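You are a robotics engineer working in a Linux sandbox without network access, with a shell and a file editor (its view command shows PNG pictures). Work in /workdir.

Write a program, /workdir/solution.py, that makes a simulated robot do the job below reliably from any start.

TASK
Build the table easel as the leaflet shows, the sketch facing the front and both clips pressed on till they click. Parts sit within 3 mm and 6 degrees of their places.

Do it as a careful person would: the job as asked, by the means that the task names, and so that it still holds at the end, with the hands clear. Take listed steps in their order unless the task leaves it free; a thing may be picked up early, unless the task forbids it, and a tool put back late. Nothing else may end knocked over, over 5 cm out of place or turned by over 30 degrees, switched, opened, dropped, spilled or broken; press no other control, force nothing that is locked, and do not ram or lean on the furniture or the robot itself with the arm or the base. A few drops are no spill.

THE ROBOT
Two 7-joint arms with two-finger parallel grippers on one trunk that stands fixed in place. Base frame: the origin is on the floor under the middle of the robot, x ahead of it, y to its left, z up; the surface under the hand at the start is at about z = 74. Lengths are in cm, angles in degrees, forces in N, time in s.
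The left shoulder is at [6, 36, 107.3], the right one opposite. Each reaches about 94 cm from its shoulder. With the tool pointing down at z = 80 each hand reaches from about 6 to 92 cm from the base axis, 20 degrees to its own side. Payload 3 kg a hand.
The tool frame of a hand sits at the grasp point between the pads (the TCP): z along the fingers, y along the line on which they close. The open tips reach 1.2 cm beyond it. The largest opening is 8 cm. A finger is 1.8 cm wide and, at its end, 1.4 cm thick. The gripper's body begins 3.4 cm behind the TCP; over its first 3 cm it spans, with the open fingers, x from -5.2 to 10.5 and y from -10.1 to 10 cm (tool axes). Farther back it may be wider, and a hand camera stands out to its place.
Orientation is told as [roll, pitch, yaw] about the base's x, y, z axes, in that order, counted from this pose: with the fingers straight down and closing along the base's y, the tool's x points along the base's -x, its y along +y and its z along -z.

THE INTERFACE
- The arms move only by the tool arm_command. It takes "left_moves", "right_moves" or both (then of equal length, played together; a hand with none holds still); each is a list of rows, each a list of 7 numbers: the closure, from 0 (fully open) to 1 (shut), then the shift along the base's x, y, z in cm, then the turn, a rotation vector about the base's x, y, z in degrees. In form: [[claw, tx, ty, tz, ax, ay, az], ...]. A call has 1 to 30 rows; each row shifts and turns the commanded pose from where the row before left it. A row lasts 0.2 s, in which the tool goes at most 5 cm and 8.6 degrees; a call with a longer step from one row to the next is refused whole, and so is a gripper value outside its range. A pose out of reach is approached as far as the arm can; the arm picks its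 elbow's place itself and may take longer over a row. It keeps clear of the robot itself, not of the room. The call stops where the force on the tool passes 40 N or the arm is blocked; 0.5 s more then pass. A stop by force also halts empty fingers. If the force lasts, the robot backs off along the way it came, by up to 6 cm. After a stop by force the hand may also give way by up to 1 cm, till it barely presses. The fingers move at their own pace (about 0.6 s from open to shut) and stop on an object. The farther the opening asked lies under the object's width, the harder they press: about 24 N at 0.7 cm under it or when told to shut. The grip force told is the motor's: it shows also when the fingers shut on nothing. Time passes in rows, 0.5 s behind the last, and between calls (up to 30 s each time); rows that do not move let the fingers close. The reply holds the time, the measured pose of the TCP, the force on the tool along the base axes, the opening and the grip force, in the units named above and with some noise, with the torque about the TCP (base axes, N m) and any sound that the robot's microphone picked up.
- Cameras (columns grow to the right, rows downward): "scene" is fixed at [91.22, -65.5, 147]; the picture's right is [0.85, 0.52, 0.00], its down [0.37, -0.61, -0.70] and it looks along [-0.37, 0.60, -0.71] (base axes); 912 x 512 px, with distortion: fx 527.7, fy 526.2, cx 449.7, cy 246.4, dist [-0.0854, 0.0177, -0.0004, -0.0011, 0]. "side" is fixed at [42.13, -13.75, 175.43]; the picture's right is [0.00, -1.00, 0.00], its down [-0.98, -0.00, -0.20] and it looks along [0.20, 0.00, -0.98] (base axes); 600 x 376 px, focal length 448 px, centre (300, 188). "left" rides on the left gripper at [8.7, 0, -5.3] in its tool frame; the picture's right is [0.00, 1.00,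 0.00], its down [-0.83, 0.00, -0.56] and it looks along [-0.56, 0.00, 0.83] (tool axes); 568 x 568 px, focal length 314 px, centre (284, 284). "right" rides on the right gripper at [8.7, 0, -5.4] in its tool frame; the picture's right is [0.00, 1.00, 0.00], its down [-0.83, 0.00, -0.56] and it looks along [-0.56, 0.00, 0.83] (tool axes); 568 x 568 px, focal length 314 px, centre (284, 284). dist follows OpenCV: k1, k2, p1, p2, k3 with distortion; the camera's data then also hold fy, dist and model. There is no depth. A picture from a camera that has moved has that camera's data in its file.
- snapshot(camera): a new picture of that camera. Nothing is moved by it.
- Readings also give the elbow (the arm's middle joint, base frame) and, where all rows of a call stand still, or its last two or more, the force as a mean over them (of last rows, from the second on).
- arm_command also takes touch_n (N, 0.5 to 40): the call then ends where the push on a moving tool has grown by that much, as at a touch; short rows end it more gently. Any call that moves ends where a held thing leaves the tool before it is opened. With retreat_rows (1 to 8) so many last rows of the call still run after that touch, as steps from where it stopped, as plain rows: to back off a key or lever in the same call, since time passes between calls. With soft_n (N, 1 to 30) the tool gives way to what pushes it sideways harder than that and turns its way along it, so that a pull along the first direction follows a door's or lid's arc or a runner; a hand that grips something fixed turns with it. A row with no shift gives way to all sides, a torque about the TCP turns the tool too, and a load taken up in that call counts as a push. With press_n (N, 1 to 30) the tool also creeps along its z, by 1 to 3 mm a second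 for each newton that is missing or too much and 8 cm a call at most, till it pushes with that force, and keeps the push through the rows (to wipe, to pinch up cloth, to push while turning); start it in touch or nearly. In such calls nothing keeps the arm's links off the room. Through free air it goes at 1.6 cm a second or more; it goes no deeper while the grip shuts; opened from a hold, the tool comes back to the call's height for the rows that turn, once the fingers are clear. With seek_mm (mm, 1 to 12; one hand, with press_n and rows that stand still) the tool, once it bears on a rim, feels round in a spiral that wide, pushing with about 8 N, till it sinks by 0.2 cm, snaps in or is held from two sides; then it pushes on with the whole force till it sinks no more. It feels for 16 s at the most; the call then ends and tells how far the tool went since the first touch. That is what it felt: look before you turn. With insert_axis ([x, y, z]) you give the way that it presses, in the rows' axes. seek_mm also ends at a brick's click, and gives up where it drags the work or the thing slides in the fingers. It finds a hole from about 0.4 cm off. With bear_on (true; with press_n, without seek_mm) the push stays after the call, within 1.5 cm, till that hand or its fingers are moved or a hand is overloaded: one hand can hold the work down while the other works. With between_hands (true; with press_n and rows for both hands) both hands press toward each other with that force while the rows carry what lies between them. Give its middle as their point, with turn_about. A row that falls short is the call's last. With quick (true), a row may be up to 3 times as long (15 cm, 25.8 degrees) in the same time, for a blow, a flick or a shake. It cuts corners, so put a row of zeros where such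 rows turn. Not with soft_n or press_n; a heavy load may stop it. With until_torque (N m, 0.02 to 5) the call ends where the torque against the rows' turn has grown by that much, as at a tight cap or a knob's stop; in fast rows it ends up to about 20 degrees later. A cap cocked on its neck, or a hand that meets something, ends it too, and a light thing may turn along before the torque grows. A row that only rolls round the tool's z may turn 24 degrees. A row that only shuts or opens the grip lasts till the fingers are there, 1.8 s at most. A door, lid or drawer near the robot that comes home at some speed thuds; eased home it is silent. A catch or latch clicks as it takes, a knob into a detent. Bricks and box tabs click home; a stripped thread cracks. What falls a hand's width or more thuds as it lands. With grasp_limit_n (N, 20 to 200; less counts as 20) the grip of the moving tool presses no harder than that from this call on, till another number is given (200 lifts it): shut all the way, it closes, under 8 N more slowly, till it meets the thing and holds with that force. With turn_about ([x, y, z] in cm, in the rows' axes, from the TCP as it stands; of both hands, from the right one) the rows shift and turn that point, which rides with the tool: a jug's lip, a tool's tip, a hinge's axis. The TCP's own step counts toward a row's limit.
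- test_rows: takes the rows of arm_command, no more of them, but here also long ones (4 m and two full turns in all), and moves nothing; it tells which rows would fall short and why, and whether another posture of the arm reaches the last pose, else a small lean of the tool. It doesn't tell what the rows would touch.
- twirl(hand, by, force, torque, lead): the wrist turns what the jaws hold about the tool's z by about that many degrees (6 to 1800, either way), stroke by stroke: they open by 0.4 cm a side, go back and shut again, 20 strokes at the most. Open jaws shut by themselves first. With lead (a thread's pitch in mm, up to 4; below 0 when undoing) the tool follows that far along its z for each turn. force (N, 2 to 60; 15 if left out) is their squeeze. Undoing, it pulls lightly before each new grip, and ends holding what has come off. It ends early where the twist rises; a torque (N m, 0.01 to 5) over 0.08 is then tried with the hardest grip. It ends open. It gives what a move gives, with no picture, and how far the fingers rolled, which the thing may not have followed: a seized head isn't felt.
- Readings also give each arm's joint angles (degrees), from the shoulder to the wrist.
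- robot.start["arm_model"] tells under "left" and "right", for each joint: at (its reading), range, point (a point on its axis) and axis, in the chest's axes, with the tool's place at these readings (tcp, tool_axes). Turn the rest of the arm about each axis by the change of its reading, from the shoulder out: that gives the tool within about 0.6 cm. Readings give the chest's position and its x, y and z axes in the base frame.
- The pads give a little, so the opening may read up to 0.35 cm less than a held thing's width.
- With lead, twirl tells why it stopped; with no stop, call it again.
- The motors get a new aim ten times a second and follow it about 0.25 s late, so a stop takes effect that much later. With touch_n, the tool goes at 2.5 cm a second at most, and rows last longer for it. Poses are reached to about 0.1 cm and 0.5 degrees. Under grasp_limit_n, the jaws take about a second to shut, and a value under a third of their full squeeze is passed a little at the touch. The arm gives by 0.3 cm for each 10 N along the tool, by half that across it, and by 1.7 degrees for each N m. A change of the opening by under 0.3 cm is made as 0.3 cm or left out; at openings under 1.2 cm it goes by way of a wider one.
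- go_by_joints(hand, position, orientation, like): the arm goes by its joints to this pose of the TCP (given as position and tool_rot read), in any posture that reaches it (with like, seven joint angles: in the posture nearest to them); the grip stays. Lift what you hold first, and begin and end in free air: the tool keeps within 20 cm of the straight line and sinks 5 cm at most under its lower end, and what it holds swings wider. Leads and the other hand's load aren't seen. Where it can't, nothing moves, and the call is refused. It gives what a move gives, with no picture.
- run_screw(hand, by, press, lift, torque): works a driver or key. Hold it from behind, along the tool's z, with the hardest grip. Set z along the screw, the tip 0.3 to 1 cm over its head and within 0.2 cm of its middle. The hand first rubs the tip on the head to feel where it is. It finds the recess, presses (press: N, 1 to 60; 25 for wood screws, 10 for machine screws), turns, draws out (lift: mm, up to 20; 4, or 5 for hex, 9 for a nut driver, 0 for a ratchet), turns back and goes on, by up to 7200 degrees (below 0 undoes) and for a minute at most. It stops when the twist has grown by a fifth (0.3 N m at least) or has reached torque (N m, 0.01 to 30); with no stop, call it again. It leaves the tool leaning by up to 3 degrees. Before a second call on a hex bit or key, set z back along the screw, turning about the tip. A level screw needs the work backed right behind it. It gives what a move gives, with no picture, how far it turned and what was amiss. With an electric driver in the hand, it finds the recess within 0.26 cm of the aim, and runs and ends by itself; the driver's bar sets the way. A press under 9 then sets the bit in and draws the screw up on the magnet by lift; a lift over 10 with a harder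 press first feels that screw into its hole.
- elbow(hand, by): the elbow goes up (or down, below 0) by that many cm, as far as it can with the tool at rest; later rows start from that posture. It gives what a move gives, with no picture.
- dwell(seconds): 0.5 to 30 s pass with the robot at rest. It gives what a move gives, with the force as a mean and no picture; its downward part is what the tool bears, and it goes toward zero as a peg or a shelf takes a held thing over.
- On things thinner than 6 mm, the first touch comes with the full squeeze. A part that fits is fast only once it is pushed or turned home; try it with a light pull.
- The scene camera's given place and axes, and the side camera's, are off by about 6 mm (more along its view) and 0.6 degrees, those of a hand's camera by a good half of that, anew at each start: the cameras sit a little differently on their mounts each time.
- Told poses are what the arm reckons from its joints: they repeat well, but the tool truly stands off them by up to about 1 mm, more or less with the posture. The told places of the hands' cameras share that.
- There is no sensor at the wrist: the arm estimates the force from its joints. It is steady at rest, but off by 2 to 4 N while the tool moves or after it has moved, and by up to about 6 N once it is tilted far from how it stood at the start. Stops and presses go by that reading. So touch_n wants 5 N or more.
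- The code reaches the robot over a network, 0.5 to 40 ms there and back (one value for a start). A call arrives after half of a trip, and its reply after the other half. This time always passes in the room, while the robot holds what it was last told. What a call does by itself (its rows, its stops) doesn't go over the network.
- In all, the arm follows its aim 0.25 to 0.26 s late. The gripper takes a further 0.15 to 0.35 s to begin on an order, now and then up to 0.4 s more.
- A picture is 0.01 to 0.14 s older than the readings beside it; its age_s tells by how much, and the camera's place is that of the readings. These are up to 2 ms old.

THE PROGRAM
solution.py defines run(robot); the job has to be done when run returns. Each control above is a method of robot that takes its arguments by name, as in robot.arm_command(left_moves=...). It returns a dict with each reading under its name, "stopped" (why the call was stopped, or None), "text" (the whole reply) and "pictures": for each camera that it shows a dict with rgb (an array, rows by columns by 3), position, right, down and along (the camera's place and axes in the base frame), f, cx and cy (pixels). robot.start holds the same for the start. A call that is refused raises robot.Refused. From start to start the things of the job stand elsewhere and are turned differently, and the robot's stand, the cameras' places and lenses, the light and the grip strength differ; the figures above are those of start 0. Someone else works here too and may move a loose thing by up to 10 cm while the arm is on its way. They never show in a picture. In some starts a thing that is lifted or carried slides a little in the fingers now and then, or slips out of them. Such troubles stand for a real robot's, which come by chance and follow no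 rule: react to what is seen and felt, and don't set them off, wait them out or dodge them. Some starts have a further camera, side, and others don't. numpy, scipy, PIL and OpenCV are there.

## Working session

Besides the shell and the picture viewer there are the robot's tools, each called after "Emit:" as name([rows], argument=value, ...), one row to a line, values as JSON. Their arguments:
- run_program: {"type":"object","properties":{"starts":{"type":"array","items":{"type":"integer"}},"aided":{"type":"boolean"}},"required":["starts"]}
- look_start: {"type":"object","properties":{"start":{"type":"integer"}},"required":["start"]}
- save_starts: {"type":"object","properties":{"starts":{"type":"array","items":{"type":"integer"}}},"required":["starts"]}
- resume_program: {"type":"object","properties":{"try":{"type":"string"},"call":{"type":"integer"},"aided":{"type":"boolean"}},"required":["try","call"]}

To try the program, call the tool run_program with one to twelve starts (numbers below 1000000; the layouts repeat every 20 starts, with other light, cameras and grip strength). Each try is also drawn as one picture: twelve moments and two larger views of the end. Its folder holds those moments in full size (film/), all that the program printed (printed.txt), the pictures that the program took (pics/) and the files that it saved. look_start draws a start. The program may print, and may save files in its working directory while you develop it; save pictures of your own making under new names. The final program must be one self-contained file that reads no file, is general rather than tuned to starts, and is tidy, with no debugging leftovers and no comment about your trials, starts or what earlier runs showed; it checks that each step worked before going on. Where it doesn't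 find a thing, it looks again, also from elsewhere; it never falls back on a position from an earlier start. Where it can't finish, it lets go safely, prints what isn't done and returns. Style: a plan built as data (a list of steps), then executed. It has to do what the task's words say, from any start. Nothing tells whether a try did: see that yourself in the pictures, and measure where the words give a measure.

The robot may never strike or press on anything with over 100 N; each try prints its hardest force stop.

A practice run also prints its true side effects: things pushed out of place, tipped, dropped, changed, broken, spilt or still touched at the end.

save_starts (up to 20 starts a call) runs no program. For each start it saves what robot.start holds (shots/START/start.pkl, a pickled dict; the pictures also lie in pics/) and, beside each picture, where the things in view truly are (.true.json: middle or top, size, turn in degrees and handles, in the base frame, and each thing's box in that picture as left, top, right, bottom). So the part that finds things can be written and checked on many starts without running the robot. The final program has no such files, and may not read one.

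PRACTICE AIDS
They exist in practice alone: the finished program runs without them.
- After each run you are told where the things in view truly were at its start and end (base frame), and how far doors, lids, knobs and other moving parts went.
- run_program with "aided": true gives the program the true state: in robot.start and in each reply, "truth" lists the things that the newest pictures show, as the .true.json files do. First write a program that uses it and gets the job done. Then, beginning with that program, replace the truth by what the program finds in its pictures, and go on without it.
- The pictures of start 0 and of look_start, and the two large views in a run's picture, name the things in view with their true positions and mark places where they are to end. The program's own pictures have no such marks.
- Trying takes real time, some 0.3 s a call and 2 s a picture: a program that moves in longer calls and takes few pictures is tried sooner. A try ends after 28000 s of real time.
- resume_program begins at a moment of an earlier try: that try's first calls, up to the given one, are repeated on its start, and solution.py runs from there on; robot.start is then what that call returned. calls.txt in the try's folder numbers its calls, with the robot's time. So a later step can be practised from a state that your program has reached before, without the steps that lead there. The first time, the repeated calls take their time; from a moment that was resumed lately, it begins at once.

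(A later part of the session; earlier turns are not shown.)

```bash
cd /workdir && cat src/h_grips.py
```

```text
# ---------------------------------------------------------------------------- choosing a grip

# tool, closing: the tool's pose in the part's frame once it is held, and while the fingers close on it;
# slack: how much wider than the part they open for it; rock: by how many degrees it can rock between the pads.
Grip = namedtuple("Grip", "tool closing width cost slack rock", defaults=[1.6, 0.4])

# Where each part can be pinched: the point between the pads, the line on which they close, the width, a cost.
PINCHES = {
    SIDE: [((0, 0.7, 12.3), X, 0.9, 0)] + [((0, y, z), X, 0.9, 4) for y, z in ((-4.6, 2), (4.8, 2), (0, 1.2), (2.4, 9))],
    RAIL: [((x, 0, z), Y, 0.9, 0.3 * abs(x) + cost) for x in (0, -0.6, 0.6, -3, 3, -7.5, 7.5)
           for z, cost in ((1.8, 0), (2.6, 0.4), (1.0, 2))],
    LEDGE: [((x, 0, z), Y, 2.9, 0.1 * abs(x) + cost) for x in (0, -4, 4, -8.3, 8.3, -8.8, 8.8)
            for z, cost in ((1.5, 0), (1.8, 0.3), (0.6, 2))],
    BOARD: [((x, 0, z), Y, 0.6, 0.2 * abs(x) + z - 13.3) for x in (0, -2.5, 2.5, -8.3, 8.3) for z in (13.3, 14.1)]
    + [((x, 0, z), Y, 0.6, 4) for x, z in ((-8.3, 8), (8.3, 8), (-8.3, 1.4), (0, 1.4), (8.3, 1.4))],
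    CLIP: [((x, 0, 2.0), Y, 1.3, 3 * abs(x)) for x in (0, -0.4, 0.4, -0.9, 0.9)] + [((0, 0, 0.9), Y, 1.3, 4)],
    CUP: [(x * np.cross(across, Z) + z * Z, across, 3.6, 0.3 * abs(x) + cost) for across in (X, Y)
          for x in (0, -1.1, 1.1) for z, cost in ((4.6, 0), (5.3, 0.3), (6.0, 0.8), (0.8, 3))]
    + [(y * across + 5.2 * Z, across, 0.25, 2) for across in (X, Y) for y in (-1.675, 1.675)],
}
# A light bar that stands close to something may be taken askew: it tips into line with the pads.
SKEWS = {RAIL: (0, -15, 15), LEDGE: (0, -12, 12)}
# The same for parts that lie flat, which only the fingertips get round. A side's upright is a wedge, and of
# the board they get only the ears beside its notches: such holds are a last resort.
WEDGE = turn(X, -7.7) @ Y
TIP_PINCHES = {
    SIDE: [((0, -3.9, 1.8), Z, 3.6, 1), ((0, 5.2, 2.3), Z, 4.6, 2)]
    + [((0, 0.13 + 0.1375 * z, z), WEDGE, 7.1 - 0.273 * z, 2) for z in (6.3, 8.5, 11)],
    RAIL: [((x, 0, 1.4), Z, 2.8, 1 + 0.1 * abs(x)) for x in (0, -2, 2, -4.3, 4.3, -7.4, 7.4, -7.9, 7.9)],
    LEDGE: [((x, 0, 1.15), Z, 2.3, 1 + 0.1 * abs(x)) for x in (0, -4, 4, -8.5, 8.5)],
    CLIP: [((0, 0, z), X, 3.0, 1) for z in (1.3, 1.9)] + [((0, 0, 1.3), Z, 2.6, 1)],
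    CUP: [((0, 0, 3.0), Z, 6.0, 3)],
    BOARD: [((x, 0, 16.05), X, 2.4, 1) for x in (-8.3, 8.3)],
}
SLANTS = (-48, -42, -34, -25, -17, -8, 0, 8, 17, 25, 34, 42, 48)


def tool_axes(across, along):
    """The two ways to hold the tool along one line and close it along another: with the camera to either side."""
    return [np.c_[np.cross(way, along), way, along] for way in (across, -across)]


@functools.cache
def grips(kind):
    """All grips on a part: each pinch from every direction."""
    found = []
    for (point, across, width, cost), skew in itertools.product(PINCHES[kind], SKEWS.get(kind, (0,))):
        for along in (turn(across, degrees) @ -Z for degrees in np.arange(0, 360, 7.5)):
            if not skew or along[2] < -0.8:
                found += [Grip(pose(point, axes), pose(point, turn(X, skew) @ axes), width, cost + abs(skew) / 5)
                          for axes in tool_axes(across, along)]
    thin = X if kind is SIDE else Y
    for (point, across, width, cost), down in itertools.product(TIP_PINCHES.get(kind, ()), (thin, -thin)):
        for degrees, slack in itertools.product((0,) if kind is BOARD else SLANTS, (1.6, 0.7)):
            along, slant = turn(across, degrees) @ down, np.tan(np.radians(degrees))
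            tips = point + (kind.solid.high @ thin - 0.2) * down + 1.2 * slant * np.cross(across, down)
            tcp = tips - (1.2 + 0.9 * abs(slant)) * along
            found += [Grip(pose(tcp, axes), pose(tcp, axes), width, cost + (degrees / 35) ** 2 + 1.6 - slack, slack,
                           5.0 if across is WEDGE or kind is BOARD else 0.4) for axes in tool_axes(across, along)]
    return found


def lean(tool):
    return np.degrees(np.arccos(np.clip(-tool[..., 2, 2], -1, 1)))


def strain(hand, tools, most_lean=62):
    """Postures for these tool poses and what each costs; out of reach costs without end."""
    tools = np.asarray(tools)
    postures, costs = np.zeros((len(tools), 7)), np.full(len(tools), np.inf)
    upright = lean(tools) < most_lean
    if upright.any():
        found, reached = hand.chain.solve(tools[upright])
        room = np.minimum(found - hand.chain.low, hand.chain.high - found).min(1)
        cost = (lean(tools[upright]) / 35) ** 2 + (np.maximum(25 - room, 0) / 12) ** 2
        cost += (np.maximum(60 - found[:, 3], 0) / 15) ** 2 + (np.maximum(np.abs(found[:, 4]) - 40, 0) / 50) ** 2
        cost += np.maximum(-hand.outward * tools[upright, 1, 3], 0) / 25
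        postures[upright], costs[upright] = found, np.where(reached, cost, np.inf)
    return postures, costs


def cheapest(options, extra_cost, count=1, limit=14.0):
    """The best of some (cost, option) pairs, with a further cost that is worked out only where it can matter."""
    best = []
    for cost, option in sorted(options, key=lambda entry: entry[0]):
        if cost >= limit:
            break
        cost += extra_cost(option)
        if cost < limit:
            best = sorted(best + [(cost, option)], key=lambda entry: entry[0])[:count]
            limit = best[-1][0] if len(best) == count else limit
    return best


def failures(setbacks, hand, grip):
    """How many of these failed moves were made by this hand with a grip like this one."""
    return sum(move.hand is hand and np.less(difference(move.grip.tool, grip.tool), (3, 25)).all() for move in setbacks)


class Site:
    """A pose from which a part is taken or to which it is put, with the ways to it for a hand.

    The part comes out of it along `out`, and is free once it has gone as far as `depth`.
    """

    def __init__(self, kind, frame, room, out=Z, depth=1.5, taking=False, firm=True, setbacks=()):
        self.kind, self.frame, self.room, self.out, self.depth, self.taking = kind, frame, room, out, depth, taking
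        self.grips = [grip for grip in grips(kind) if (grip.rock < 1) == firm]
        self.setbacks, self.known = setbacks, {}

    def tool(self, grip):
        return self.frame @ (grip.closing if self.taking else grip.tool)

    def gap(self, grip):
        return grip.width + (grip.slack if self.taking else 1.0)

    def strains(self, hand, some):
        return strain(hand, np.reshape([self.tool(grip) for grip in some], (-1, 4, 4)))[1]

    def within_reach(self, hand):
        """The grips that this hand can have here, as far as its joints go, and their costs."""
        if hand not in self.known:
            costs = self.strains(hand, self.grips)
            costs += [grip.cost + 3 * max(failures(self.setbacks, hand, grip) - 1, 0) for grip in self.grips]
            self.known[hand] = [grip for grip, cost in zip(self.grips, costs) if cost < np.inf], costs[costs < np.inf]
        return self.known[hand]

    def remembered(self, topic, grip, work_out):
        key = topic, grip.slack, self.tool(grip).tobytes()
            self.known[key] = work_out(self.tool(grip))

    def empty_way(self, grip):
        """The cost and the poses of the open hand's way out, which is also its way in."""
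        def work_out(tool):
            part = apply(self.frame, self.kind.outline)
            if not self.taking:
                part = part[GRIPPER.distance(apply(inverse(tool), part)) > ROOMY]
            return self.room.plus(part).way_out(tool, [(-tool[:3, 2], 6)], self.gap(grip))
        return self.remembered("empty", grip, work_out)

    def loaded_way(self, grip):
        """The same for the hand with the part in it."""
        load, free = (self.kind.solid, inverse(grip.tool)), (self.out, self.depth + 0.4)
        return self.remembered("loaded", grip, lambda tool: min(
            (self.room.way_out(tool, [free, (way, 1.5)], grip.width, load) for way in (self.out, -tool[:3, 2])),
            key=lambda found: found[0]))

    def cost(self, hand, grip, loaded=True):
        """What the narrowness here costs with this grip; without end if the hand or its arm has no room."""
        cost, path = self.empty_way(grip)
        if path and loaded:
            more, lifting = self.loaded_way(grip)
            cost, path = cost + more, lifting and path + lifting

        def arm_follows(tool):
            postures, reached = hand.chain.solve([tool, *path], margin=6 - 25 * self.room.grace)
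            clearance = min(self.room.arm_clearance(hand.chain, posture) for posture in postures)
            return reached.all() and np.ptp(postures, axis=0).max() < 90 and clearance > 1.5 - 8 * self.room.grace
        return cost if path and self.remembered(hand.name, grip, arm_follows) else np.inf


class InHand:
    """Takes the place of the site that a part comes from, when a hand holds it already."""

    def __init__(self, thing, room):
        self.kind, self.room, self.hand = thing.kind, room, thing.hand
        self.grips = [thing.grip._replace(tool=inverse(thing.frame))]
        far, angle = difference(thing.grip.tool, self.grips[0].tool)
        self.grips += [thing.grip] * int(far < 0.4 and angle < 5)

    def within_reach(self, hand):
        some = self.grips if hand is self.hand else []
        return some, 3.0 * np.arange(len(some))

    def cost(self, hand, grip):
        return 0.0


# ---------------------------------------------------------------------------- planning a move

# A hand with this grip brings the part to a site. There the other hand may take it over, with the onward grip.
Move = namedtuple("Move", "action hand grip site onward", defaults=[None])

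# Balls that cover a gripper, as middle and radius, and places at which the two hands can meet.
GRIPPER_BALLS = np.array([(0, y, -7, 4.0) for y in (-7.5, -4, 0, 4, 7.5)] + [(0, y, -1.5, 1.8) for y in (-2, 2)]
                         + [(0, 0, z, 6.5) for z in (-15, -22)] + [(9.2, 0, -6.4, 3.0), (-3.5, 0, -6.4, 2.8)])
HANDS_APART = 2.0
MEETING_PLACES = list(itertools.product((46, 58), (-10, 0, 10), (94, 101, 108)))


def shortlist(hands, site, count, way=None):
    """The cheapest hands and grips for one site alone; if a way up is given, such as can set the part down so."""
    options = [(cost, (hand, grip)) for hand in hands for grip, cost in zip(*site.within_reach(hand))
               if way is None or fits_on_table(way @ grip.tool, grip.width)]
    return cheapest(options, lambda option: site.cost(*option), count)


def fits_on_table(tool, gap):
    """Whether a hand at this pose over a level top leans little enough and keeps off that top."""
    return lean(tool) < 56 and min(apply(tool, solid.corners)[:, 2].min() for solid in (GRIPPER, fingers(gap))) > 0.05


def direct(hands, source, targets):
    """The cheapest move that brings a part straight to one of the targets."""
    options = []
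    for hand in hands:
        some, costs = source.within_reach(hand)
        options += [(cost, Move("put in", hand, grip, target)) for target in targets
                    for grip, cost in zip(some, costs + target.strains(hand, some)) if grip.rock < 1]

    def narrowness(move):
        if move.site.empty_way(move.grip)[0] == np.inf:
            return np.inf
        return source.cost(move.hand, move.grip) + move.site.cost(move.hand, move.grip)
    return cheapest(options, narrowness)


def setting_down(hands, source, way, spots_for):
    """The cheapest move that sets a part down this way up at a spot on the table."""
    holds = shortlist(hands, source, 25, way)
    spots = spots_for(way) if holds else []
    options = [(cost + more, Move("set down", hand, grip, spot)) for cost, (hand, grip) in holds if spots
               for spot, more in zip(spots, strain(hand, [spot.tool(grip) for spot in spots])[1])]
    return cheapest(options, lambda move: move.site.cost(move.hand, move.grip), limit=24)


def by_way_of(hands, source, targets, way, spots_for):
    """The same for a spot from which another grip leads to one of the targets."""
    firsts = shortlist(hands, source, 25, way)
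    seconds = [entry for target in targets if firsts for entry in shortlist(hands, target, 5, way)]
    spots = spots_for(way) if seconds else []
    if not spots:
        return []
    ups = [Site(spot.kind, spot.frame, spot.room, depth=spot.depth, taking=True) for spot in spots]
    putting, taking = (np.array([cost + strain(hand, [site.tool(grip) for site in sites])[1]
                                 for cost, (hand, grip) in holds]) for holds, sites in ((firsts, spots), (seconds, ups)))
    least = putting.min(0) + taking.min(0)
    moves = {}

    def narrowness(i):
        down = cheapest(zip(putting[:, i], (hold for _, hold in firsts)), lambda hold: spots[i].cost(*hold))
        up = down and cheapest(zip(taking[:, i], (hold for _, hold in seconds)), lambda hold: ups[i].cost(*hold))
        moves[i] = down and Move("set down", *down[0][1], spots[i])
        return down[0][0] + up[0][0] - least[i] if up else np.inf
    return [(cost, moves[i]) for cost, i in cheapest(zip(least, range(len(spots))), narrowness, limit=24)]


def crowding(ours, theirs):
    """What it costs to have two grippers on a part at once, for every pair of these grips."""
    radii, costs = GRIPPER_BALLS[:, 3], []
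    balls = np.vstack([apply(grip.tool, GRIPPER_BALLS[:, :3]) for grip in theirs])
    ways = np.array([grip.tool[:3, 2] for grip in theirs])
    for grip in ours:
        gaps = (cdist(balls, apply(grip.tool, GRIPPER_BALLS[:, :3])) - radii).min(1).reshape(len(theirs), -1)
        gaps, angles = (gaps - radii).min(1), np.degrees(np.arccos(np.clip(ways @ grip.tool[:3, 2], -1, 1)))
        costs.append(np.where(gaps > HANDS_APART, np.maximum(6 - gaps, 0) ** 2 / 4, np.inf)
                     + np.maximum(angles - 100, 0) / 20)
    return np.array(costs)


def from_hand_to_hand(hands, source, targets, and_back=False):
    """The cheapest move to the other hand, which takes the part with a grip that leads to one of the targets.

    With `and_back` it takes it with one from which the first hand can get such a grip.
    """
    options = []
    for giver, taker in (hands, hands[::-1]):
        firsts = shortlist([giver], source, 60)
        lasts = [entry for target in targets if firsts for entry in shortlist([giver if and_back else taker], target, 60)]
        if lasts:
            (here, givings), (there, takings) = (
                (np.array([cost for cost, _ in some]), [grip for _, (_, grip) in some]) for some in (firsts, lasts))
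            if and_back:
                middles = [grip for grip in grips(source.kind) if grip.slack > 1 > grip.rock]
                there = (crowding(takings, middles) + there[:, None]).min(0) + [grip.cost / 4 for grip in middles]
                takings = middles
            costs = here[:, None] + there + crowding(givings, takings)
            options += [(costs[i, j], (giver, givings[i], taker, takings[j])) for i, j in np.argwhere(costs < 25)]
    found, tried = [], []
    for cost, (giver, giving, taker, taking) in sorted(options, key=lambda entry: entry[0])[:2000]:
        relation = inverse(giving.tool) @ taking.tool
        if len(found) < 4 and len(tried) < 25 and not any(
                hand is giver and difference(relation, other)[1] < 12 for hand, other in tried):
            tried.append((giver, relation))
            found += [(cost + more, Move("hand over", giver, giving, site, taking))
                      for more, site in meeting(source, giver, giving, taker, taking)]
    return sorted(found, key=lambda entry: entry[0])[:1]


def meeting(source, giver, giving, taker, taking):
    """The best site in the air for a handover: both tools lean alike, each to the side of its own arm."""
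    across = unit(apply(giving.tool, -20 * Z) - apply(taking.tool, -20 * Z)) * giver.outward
    ahead = unit(np.cross(across, 0.01 * taking.tool[:3, 0] - giving.tool[:3, 2] - taking.tool[:3, 2]))
    centred = pose(axes=[ahead, across, np.cross(ahead, across)]) @ pose(-(giving.tool + taking.tool)[:3, 3] / 2)
    frames = [pose(place, turn(Z, yaw) @ turn(Y, pitch)) @ centred
              for place in MEETING_PLACES for yaw in range(-50, 51, 25) for pitch in range(0, 360, 30)]
    (givers, here), (takers, there) = (strain(hand, np.array(frames) @ grip.tool, most_lean=95)
                                       for hand, grip in ((giver, giving), (taker, taking)))

    def narrowness(i):
        if cdist(arm_balls(giver.chain, givers[i]), arm_balls(taker.chain, takers[i])).min() < 2 * BALL + 4:
            return np.inf
        cost = Site(source.kind, frames[i], source.room, depth=0).cost(giver, giving)
        for hand, grip, other, theirs, posture in ((taker, taking, giver, giving, givers[i]),
                                                   (giver, giving, taker, taking, takers[i])):
            if cost < np.inf:
                room = source.room.plus(arm_points(other.chain, posture, frames[i] @ theirs.tool, theirs.width + 1.0))
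                cost += Site(source.kind, frames[i], room, taking=hand is taker).cost(hand, grip, loaded=False)
        return cost
    costs = here + there + [(frame[2, 3] - TABLE) / 20 for frame in frames]
    likely = sorted(zip(costs, range(len(frames))))[:40]
    return [(cost, Site(source.kind, frames[i], source.room, depth=0))
            for cost, i in cheapest(likely, narrowness, limit=30)]


def dragged(hands, source, bare):
    """The cheapest move that slides a lying part over the table to where the fingers can get round it."""
    kind, start, room = source.kind, source.frame, source.room
    corners, middle = apply(start, kind.solid.corners), apply(start, kind.skin.mean(0))
    top = corners[:, 2].max()
    if top > TABLE + 4.5:
        return []
    low = room.points[(room.points[:, 2] < top + 0.5) & (np.linalg.norm(room.points - middle, axis=1) < 25)]
    free = cKDTree(np.vstack([bare, apply(start, kind.skin)[:, :2]]))
    presses = [Grip(tool, tool, 0.0, 0.0, 1.2) for tool in (
        inverse(start) @ pose((*middle[:2], top + 1.7), turn(Z, yaw) @ TOOL_DOWN) for yaw in range(0, 360, 15))]

    def elbow_room(frame):
        return kind.solid.distance(apply(inverse(frame), low)).min(initial=3)
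    options = []
    for heading, far, spin in itertools.product(range(0, 360, 15), (2.5, 4.5, 7, 10), (0, -25, 25)):
        end = pose(middle + far * turn(Z, heading) @ X, turn(Z, spin)) @ pose(-middle) @ start
        if (free.query(apply(end, kind.solid.corners)[:, :2])[0].max() < 0.9
                and all(elbow_room(frame) > min(elbow_room(start), 0.4) - 0.1 for frame in divided([start, end], 1, 6))):
            options.append((far / 5 + abs(spin) / 20 + 3 - elbow_room(end), Site(kind, end, room, taking=True)))
    found = []
    for cost, site in sorted(options, key=lambda entry: entry[0])[:16]:
        costs = [(more, (hand, grip)) for hand in hands for grip, more in zip(presses, source.strains(hand, presses))]
        found += [(cost + pressing + pinching, Move("drag", *press, site))
                  for pressing, press in cheapest(costs, lambda press: source.cost(*press, loaded=False)
                                                  + site.cost(*press, loaded=False))
                  for pinching, _ in shortlist(hands, site, 1)]
    return sorted(found, key=lambda entry: entry[0])[:1]


def lookouts(hand, room, hiders, points, blind):
    """Tool poses, well apart, from which a free hand sees these points, looking across the direction `blind`."""
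    angles = list(itertools.product(range(0, 360, 15), (110, 125, 140), range(0, 360, 45)))
    cameras = [(far, pose(points.mean(0) - far * axes[:, 2], axes @ turn(X, aside)))
               for axes in Rotation.from_euler("ZXZ", angles, degrees=True).as_matrix()
               for far in (22, 27, 33, 40) for aside in (8, -20)]
    tools = np.array([camera for _, camera in cameras]) @ inverse(hand.mount)
    sights = unit(points.mean(0) - np.array([camera[:3, 3] for _, camera in cameras]))
    postures, costs = strain(hand, tools)
    costs = 0.3 * costs + [(far / 20) ** 2 for far, _ in cameras] + 6 * (sights @ blind) ** 2 + 2 * sights[:, 2] ** 2

    @functools.cache
    def hindrance(i):
        if room.spare(tools[i], WIDEST).min() < 3 or room.arm_clearance(hand.chain, postures[i]) < 3.5:
            return np.inf
        seen_from = inverse(cameras[i][1])
        solids = [(solid, seen_from @ frame) for solid, frame in hiders + [(fingers(WIDEST), tools[i])]]
        return 7 * (first_hit(solids, apply(seen_from, points)) < 0.99).mean()
    for _ in range(4):
        for _, i in cheapest(zip(costs, range(len(tools))), hindrance):
            costs[np.linalg.norm(tools[:, :3, 3] - tools[i, :3, 3], axis=1) < 14] = np.inf
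            yield tools[i]
```

```bash
cd /workdir && cat src/i_bench.py
```

```text
# ---------------------------------------------------------------------------- the bench

KIT = {BASE: 1, RACK: 1, HOLDER: 1, SIDE: 2, BOARD: 1, CLIP: 2, LEDGE: 1, RAIL: 2, CUP: 1}
# Camera places for the left hand, with pitch and yaw; the right hand's are their mirror images.
LOOKOUTS = [((40, 26, 119), 24, 0), ((60, 24, 119), 24, 0), ((56, 32, 115), 12, -85), ((54, 14, 115), 15, 65)]
MORE_LOOKOUTS = [((34, 18, 116), 34, -35), ((70, 17, 118), 8, 0), ((48, 42, 117), 22, -45)]
CONFIRMED, CERTAIN = 0.5, 0.62
ABOUT_TURN = pose(axes=turn(Z, 180))


class Bench:
    """The table, what is known of the things on it, and the two hands that look at them."""

    def __init__(self, robot):
        readings = dict(robot.start)
        self.hands = [Hand(robot, name, readings) for name in ("left", "right")]
        self.hands[0].partner, self.hands[1].partner = reversed(self.hands)
        self.things, self.seated, self.pressed_on = [], {}, set()
        self.backdrop, self.wall, self.bare = np.zeros((0, 3)), np.inf, np.zeros((0, 2))

    def all_of(self, kind):
        return [thing for thing in self.things if thing.kind is kind]

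    @property
    def base(self):
        if not self.all_of(BASE):
            raise Trouble("the base is not to be seen")
        return self.all_of(BASE)[0]

    def held(self, hand):
        return next((thing for thing in self.things if thing.hand is hand), None)

    # ---- moving about

    def room(self, *without):
        clouds = [apply(t.pose, t.kind.outline) for t in self.things if t not in without]
        return Room(np.vstack([self.backdrop, *clouds]), self.wall)

    def with_arm(self, room, hand):
        return room.plus(arm_points(hand.chain, hand.posture, hand.tool, hand.gap))

    def travel(self, hand, goal):
        thing = self.held(hand)
        room = self.with_arm(self.room(thing), hand.partner)
        gap = hand.gap if thing else max(hand.gap, WIDEST * (1 - hand.closure))
        route = next(filter(hand.can_follow, room.routes(hand, goal, gap, thing and (thing.kind.solid, thing.frame))), None)
        if route is None:
            raise Trouble(f"there is no clear way for the {hand.name} hand")
        hand.move(*route, settle=1)
        if difference(hand.tool, goal)[0] > 1:
            raise Trouble(f"the {hand.name} hand fell short")

    def park(self, hand, insist=True):
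        """Takes a hand out to its side, and the other one first if that is in its way."""
        goal = pose((36, 56 * hand.outward, 113), TOOL_DOWN)
        try:
            if difference(hand.tool, goal)[0] > 3:
                self.travel(hand, goal)
        except Trouble:
            if not insist:
                raise
            self.park(hand.partner, insist=False)
            self.travel(hand, goal)

    # ---- looking

    def survey(self):
        """Looks the table over from above, adjusts the cameras and finds everything."""
        for hand in self.hands:
            hand.move(shifted(hand.tool, Z * (113 - hand.tool[2, 3])))
        views = self.look_round(LOOKOUTS)
        for hand in self.hands:
            hand.table_shade = table_shade([view for view in views if view.hand is hand])
        hints = self.take_stock(views, self.hands)
        self.backdrop, self.wall, self.bare = Chart(views, self.things).backdrop()
        self.search(views, hints, self.hands)
        unknowns = {thing: at_rest(thing, 0.15, 1) for thing in self.things}
        unknowns.update({hand: mount_error(hand, 0.2, 0.2) for hand in self.hands})
        unknowns.update({view: Unknown(np.eye(4), 0.04, 0.05) for view in views})
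        Fit(views, unknowns, self.things).refine(((6, 2.5), (4, 1.5), (4, 1.2))).commit()
        self.sort_out()

    def review(self, place=None, doubted=None):
        """Looks the table over again, closely at one place, and brings what is known of it up to date."""
        views = self.look_at(place) if place is not None else []
        for hand in self.hands:
            self.park(hand)
        views += self.look_round(LOOKOUTS)
        if doubted in self.things:
            self.reconsider(doubted, views)
        self.take_stock(views)
        if self.all_of(BASE) and not self.measure_easel(views, roughly=True):
            self.forget(self.base, *self.seated.values())
        for thing in sorted(self.things, key=lambda thing: list(KIT).index(thing.kind)):
            if thing.hand is None:
                share, count = Fit(views, {thing: at_rest(thing, 0.05, 0.5)}, self.things).refine().support()[thing]
                if share < 0.6 and count > 20:
                    note("doubt", thing.kind.name, share, count)
                    self.reconsider(thing, views)
        self.search(views, self.take_stock(views))
        self.sort_out()
        for step in PLAN:  # dev
            if step.name in self.seated:  # dev
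                thing, seat = self.seated[step.name], self.base.pose @ step.seat  # dev
                note("  seated", step.name, to_twist(inverse(seat) @ thing.pose @ nearest_twin(step.kind, thing.pose, seat)) * (1, 1, 1, 57.3, 57.3, 57.3))
        if not any(map(self.held, self.hands)):
            self.bare = Chart(views, self.things).backdrop()[2]

    def reconsider(self, thing, views):
        """Keeps a thing's pose, unless another one explains the pictures clearly better or none does.

        Little can be seen of a part that is built in, so it takes more to believe that it has left its seat.
        """
        present = Fit(views, {thing: at_rest(thing, 0.05, 0.5)}, self.things).refine().quality(thing)
        self.things.remove(thing)
        quality, fit = self.find(thing.kind, views, [thing.pose])
        note("reconsider", thing.kind.name, present, quality)
        if quality > (max(present + 0.25, CERTAIN) if thing in self.seated.values() else max(present + 0.12, CONFIRMED)):
            thing.frame = fit.commit().things[0].frame
            note("moved", thing.middle(), thing.pose[2, :3])
        elif present < 0.3:
            return self.forget(thing)
        self.things.append(thing)

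    def forget(self, *things):
        self.things = [thing for thing in self.things if thing not in things]
        self.seated = {name: thing for name, thing in self.seated.items() if thing not in things}

    def sort_out(self):
        """Works out which parts are in their seats. Of a clip, only its click tells."""
        self.seated = {}
        for step in PLAN if self.all_of(BASE) else ():
            for thing in self.all_of(step.kind):
                there = apart(step.kind, thing.pose, self.seat(step)) < 1.5
                if there and thing.hand is None and (step.name in self.pressed_on if step.press else self.sits(thing, step)):
                    self.seated[step.name] = thing

    def undone(self):
        return [step for step in PLAN if step.name not in {*self.seated, *self.pressed_on}]

    def sits(self, thing, step):
        """Whether a part is right down in its seat. It may lean there, as the rails will set a side upright."""
        seat = self.seat(step)
        miss = inverse(seat) @ thing.pose @ nearest_twin(step.kind, thing.pose, seat)
        feet = apply(miss, np.outer(step.notches, X)) - np.outer(step.notches, X)
        return (np.abs(feet + 0.15 * Z) < (0.3, 0.5, 0.35)).all() and difference(miss, np.eye(4))[1] < 5.5

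    def look_round(self, lookouts):
        views, free = [], [hand for hand in self.hands if not self.held(hand)]
        for (x, y, z), pitch, yaw in lookouts:
            for hand in free:
                hand.move(hand.tool_for_camera((x, y * hand.outward, z), pitch, yaw * hand.outward))
            views += [hand.look() for hand in free]
        return views

    def look_at(self, place):
        """Close pictures of one place, from as many sides as a free hand can get to."""
        views = []
        for hand in sorted(self.hands, key=lambda hand: -hand.outward * place[1]):
            if not self.held(hand) and len(views) < 2:
                self.park(hand.partner)
                for pitch, yaw in ((30, 0), (5, -70), (0, 0), (5, 70)):
                    along = (turn(Z, yaw) @ turn(Y, pitch) @ TOOL_DOWN @ hand.mount[:3, :3])[:, 2]
                    camera = (*place[:2], TABLE + 2) - 36 * along
                    with contextlib.suppress(Trouble):
                        self.travel(hand, hand.tool_for_camera(camera, pitch, yaw))
                        views.append(hand.look())
                self.park(hand)
        return views

    def missing(self):
        return [kind for kind, count in KIT.items() for _ in range(count - len(self.all_of(kind)))]

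    def search(self, views, hints, hands=()):
        """Takes more pictures while something is missing: from elsewhere, and of what looked most like it."""
        for close in (True, False, True):
            if self.missing() and (hints or not close):
                for hand in self.hands:
                    self.park(hand)
                views += sum(map(self.look_at, hints[:2]), []) if close else self.look_round(MORE_LOOKOUTS)
                hints = self.take_stock(views, hands)

    def take_stock(self, views, hands=()):
        """Looks in these pictures for all that is missing; gives the places where something is in doubt."""
        hints = []
        for kind in self.missing():
            quality, fit = self.find(kind, views, hands=hands if kind is BASE else ())
            if quality > CONFIRMED:
                self.things.append(fit.commit().things[0])
                note("found", kind.name, quality, self.things[-1].middle(), self.things[-1].pose[2, :3])
            elif fit:
                hints.append(fit.things[0].middle())
        return hints

    def find(self, kind, views, former=(), hands=()):
        """The quality and the fit of the best pose for one more thing of this kind."""
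        load = [(rider, seat) for rider, seat in STORED.get(kind, ()) if rider is not RAIL and not self.seated]
        best = 0.0, None
        for guesses, askew in self.guesses(kind, views, former):
            best = max(best, recognise(kind, guesses, views, self.things, load, hands, askew), key=lambda found: found[0])
            note("seeking", kind.name, len(guesses), askew, best[0])
            if best[0] > CERTAIN or (best[0] > CONFIRMED and kind not in PINCHES):
                break
        return best

    def guesses(self, kind, views, former):
        """Lists of poses to try, the likeliest first: the part's usual places, the table, and on top of things."""
        seats = [stand.pose @ seat for stand in self.things for stored, seat in STORED.get(stand.kind, ())
                 if stored is kind]
        seats += [seat @ ABOUT_TURN for seat in seats if len(kind.twins) == 1]
        seats += [self.base.pose @ step.seat for step in PLAN if step.kind is kind and self.all_of(BASE)]
        seats = [seat for seat in seats if not crowded(Thing(kind, seat), self.all_of(kind), 0.3)]
        yield [*former, *seats], False
        chart, ways = Chart(views, self.things), resting(kind)
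        lying = chart.guesses(kind, ways[1:], [TABLE], 6) if kind in PINCHES else []
        yield chart.guesses(kind, ways[:1], [TABLE], 8) + lying, False
        if kind in PINCHES:
            yield [*former, *chart.guesses(kind, ways, [TABLE + 1.1, TABLE + 2.0], 8)], True

    def relocate(self, thing, view, freedom=at_rest, wary=False):
        """Corrects a part's pose from a close picture; tells whether it is still there."""
        fit = Fit([view], {thing: freedom(thing, 0.5, 3)}, self.things)
        share, count = fit.search(pixels_for(1.5, thing, [view])).refine().support(wary)[thing]
        note("relocate", thing.kind.name, fit.colouring(thing), share, count, getattr(fit, "detail", {}).get(thing), fit.twists()[:3], np.degrees(fit.twists()[3:]))
        there = share * count / (count + 4) > (0.55 if wary else 0.42) and fit.colouring(thing) > 0.3
        if there:
            fit.commit()
        return there

    def refit(self, thing, views, slight, *large):
        """Adjusts a part's pose slightly, or by much if that explains the pictures clearly better.

        Gives the share of its edges that the pictures then confirm.
        """
        best = Fit(views, {thing: slight}, self.things).refine()
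        share, count = best.support()[thing]
        for unknown in large:
            fit = Fit(views, {thing: unknown}, self.things).search(36).refine()
            if fit.support()[thing][0] > share + 0.04 + 2 / (count + 1):
                note("refit", thing.kind.name, share, fit.support()[thing], fit.twists()[:3], np.degrees(fit.twists()[3:]))
                best, (share, count) = fit, fit.support()[thing]
            if share > 0.78:
                break
        best.commit()
        return share

    def measure_easel(self, views, held=None, roughly=False):
        """Corrects the poses of the base, the parts on it and a part in a hand; tells whether the easel is there.

        All pictures but the first may be a little out, as the two arms don't reckon quite alike.
        """
        base, riders = self.base, dict.fromkeys(self.seated.values(), self.base)
        if roughly:
            Fit(views, {base: at_rest(base, 0.5, 1.6)}, self.things, riders).search(20).commit()
        unknowns = {self.seated[step.name]: in_seat(self.seated[step.name], base.pose @ step.seat)
                    for step in PLAN if step.name in self.seated}
        unknowns.update({view: Unknown(view.hand.mount, 0.08, 0.12) for view in views[1:]})
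        unknowns.update({base: at_rest(base, 0.12, 0.4)} | ({held: in_fingers(held, 0.1, 1)} if held else {}))
        fit = Fit(views, unknowns, self.things, riders).refine(((9, 3.5), (5, 2), (4, 1.2)))
        support = fit.support(wary=False)
        note("measure", *(f"{t.kind.name[:2]} {support[t][0]:.2f}/{support[t][1]}" for t in support),
             *(unknowns[v].twist[:3] for v in views[1:2]))
        shares, counts = np.transpose([support[thing] for thing in support if thing is not held])
        fit.commit()
        return shares @ counts > CONFIRMED * counts.sum()

    def bearings(self, step):
        """The points at which a part touches others in its seat: as planned, and as those parts truly stand."""
        points, planned, actual = apply(self.base.pose @ step.seat, step.kind.outline), [], []
        earlier = itertools.takewhile(lambda other: other is not step, PLAN)
        bearers = [(self.base.pose @ done.seat, self.seated[done.name]) for done in earlier if done.name in self.seated]
        for place, bearer in [(self.base.pose, self.base), *bearers]:
            planned.append(points[bearer.kind.solid.distance(apply(inverse(place), points)) < 0.3])
            actual.append(apply(bearer.pose @ nearest_twin(bearer.kind, bearer.pose, place) @ inverse(place), planned[-1]))
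        return np.vstack(planned), np.vstack(actual)

    def seat(self, step):
        """Where a part has to go: its place in the plan, moved as the parts that bear it are."""
        planned, actual = self.bearings(step)
        if not len(planned):
            return self.base.pose @ step.seat
        spin = Rotation.align_vectors(actual - actual.mean(0), planned - planned.mean(0))[0].as_matrix()
        return pose(actual.mean(0), spin) @ pose(-planned.mean(0)) @ self.base.pose @ step.seat

    def spots(self, thing, way):
        """Sites on the bare table, the most open ones first, at which a part could be set down this way up."""
        room, bare, solid = self.room(thing), cKDTree(self.bare), thing.kind.solid
        tall = cKDTree(room.points[room.points[:, 2] > TABLE + 3, :2])
        middles = sorted(self.bare[::23], key=lambda at: 0.15 * np.linalg.norm(at - (55, 0)) - min(tall.query(at)[0], 18))
        extent = np.vstack([block(*zip(solid.low - 1.5, solid.high + 1.5)), thing.kind.skin[::9]])
        chosen, spots = [], []
        for middle in middles:
            if len(spots) < 200 and all(np.linalg.norm(middle - other) > 6 for other in chosen):
                frames = [pose((*middle, TABLE), turn(Z, yaw)) @ way for yaw in np.arange(0, 360, 22.5)]
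                frames = [frame for frame in frames if bare.query(apply(frame, extent)[:, :2])[0].max() < CELL
                          and room.clearance(solid, shifted(frame, Z)) > 0.99]
                chosen += [middle] * bool(frames)
                spots += frames
        return [Site(thing.kind, spot, room, depth=0.5) for spot in spots]
```

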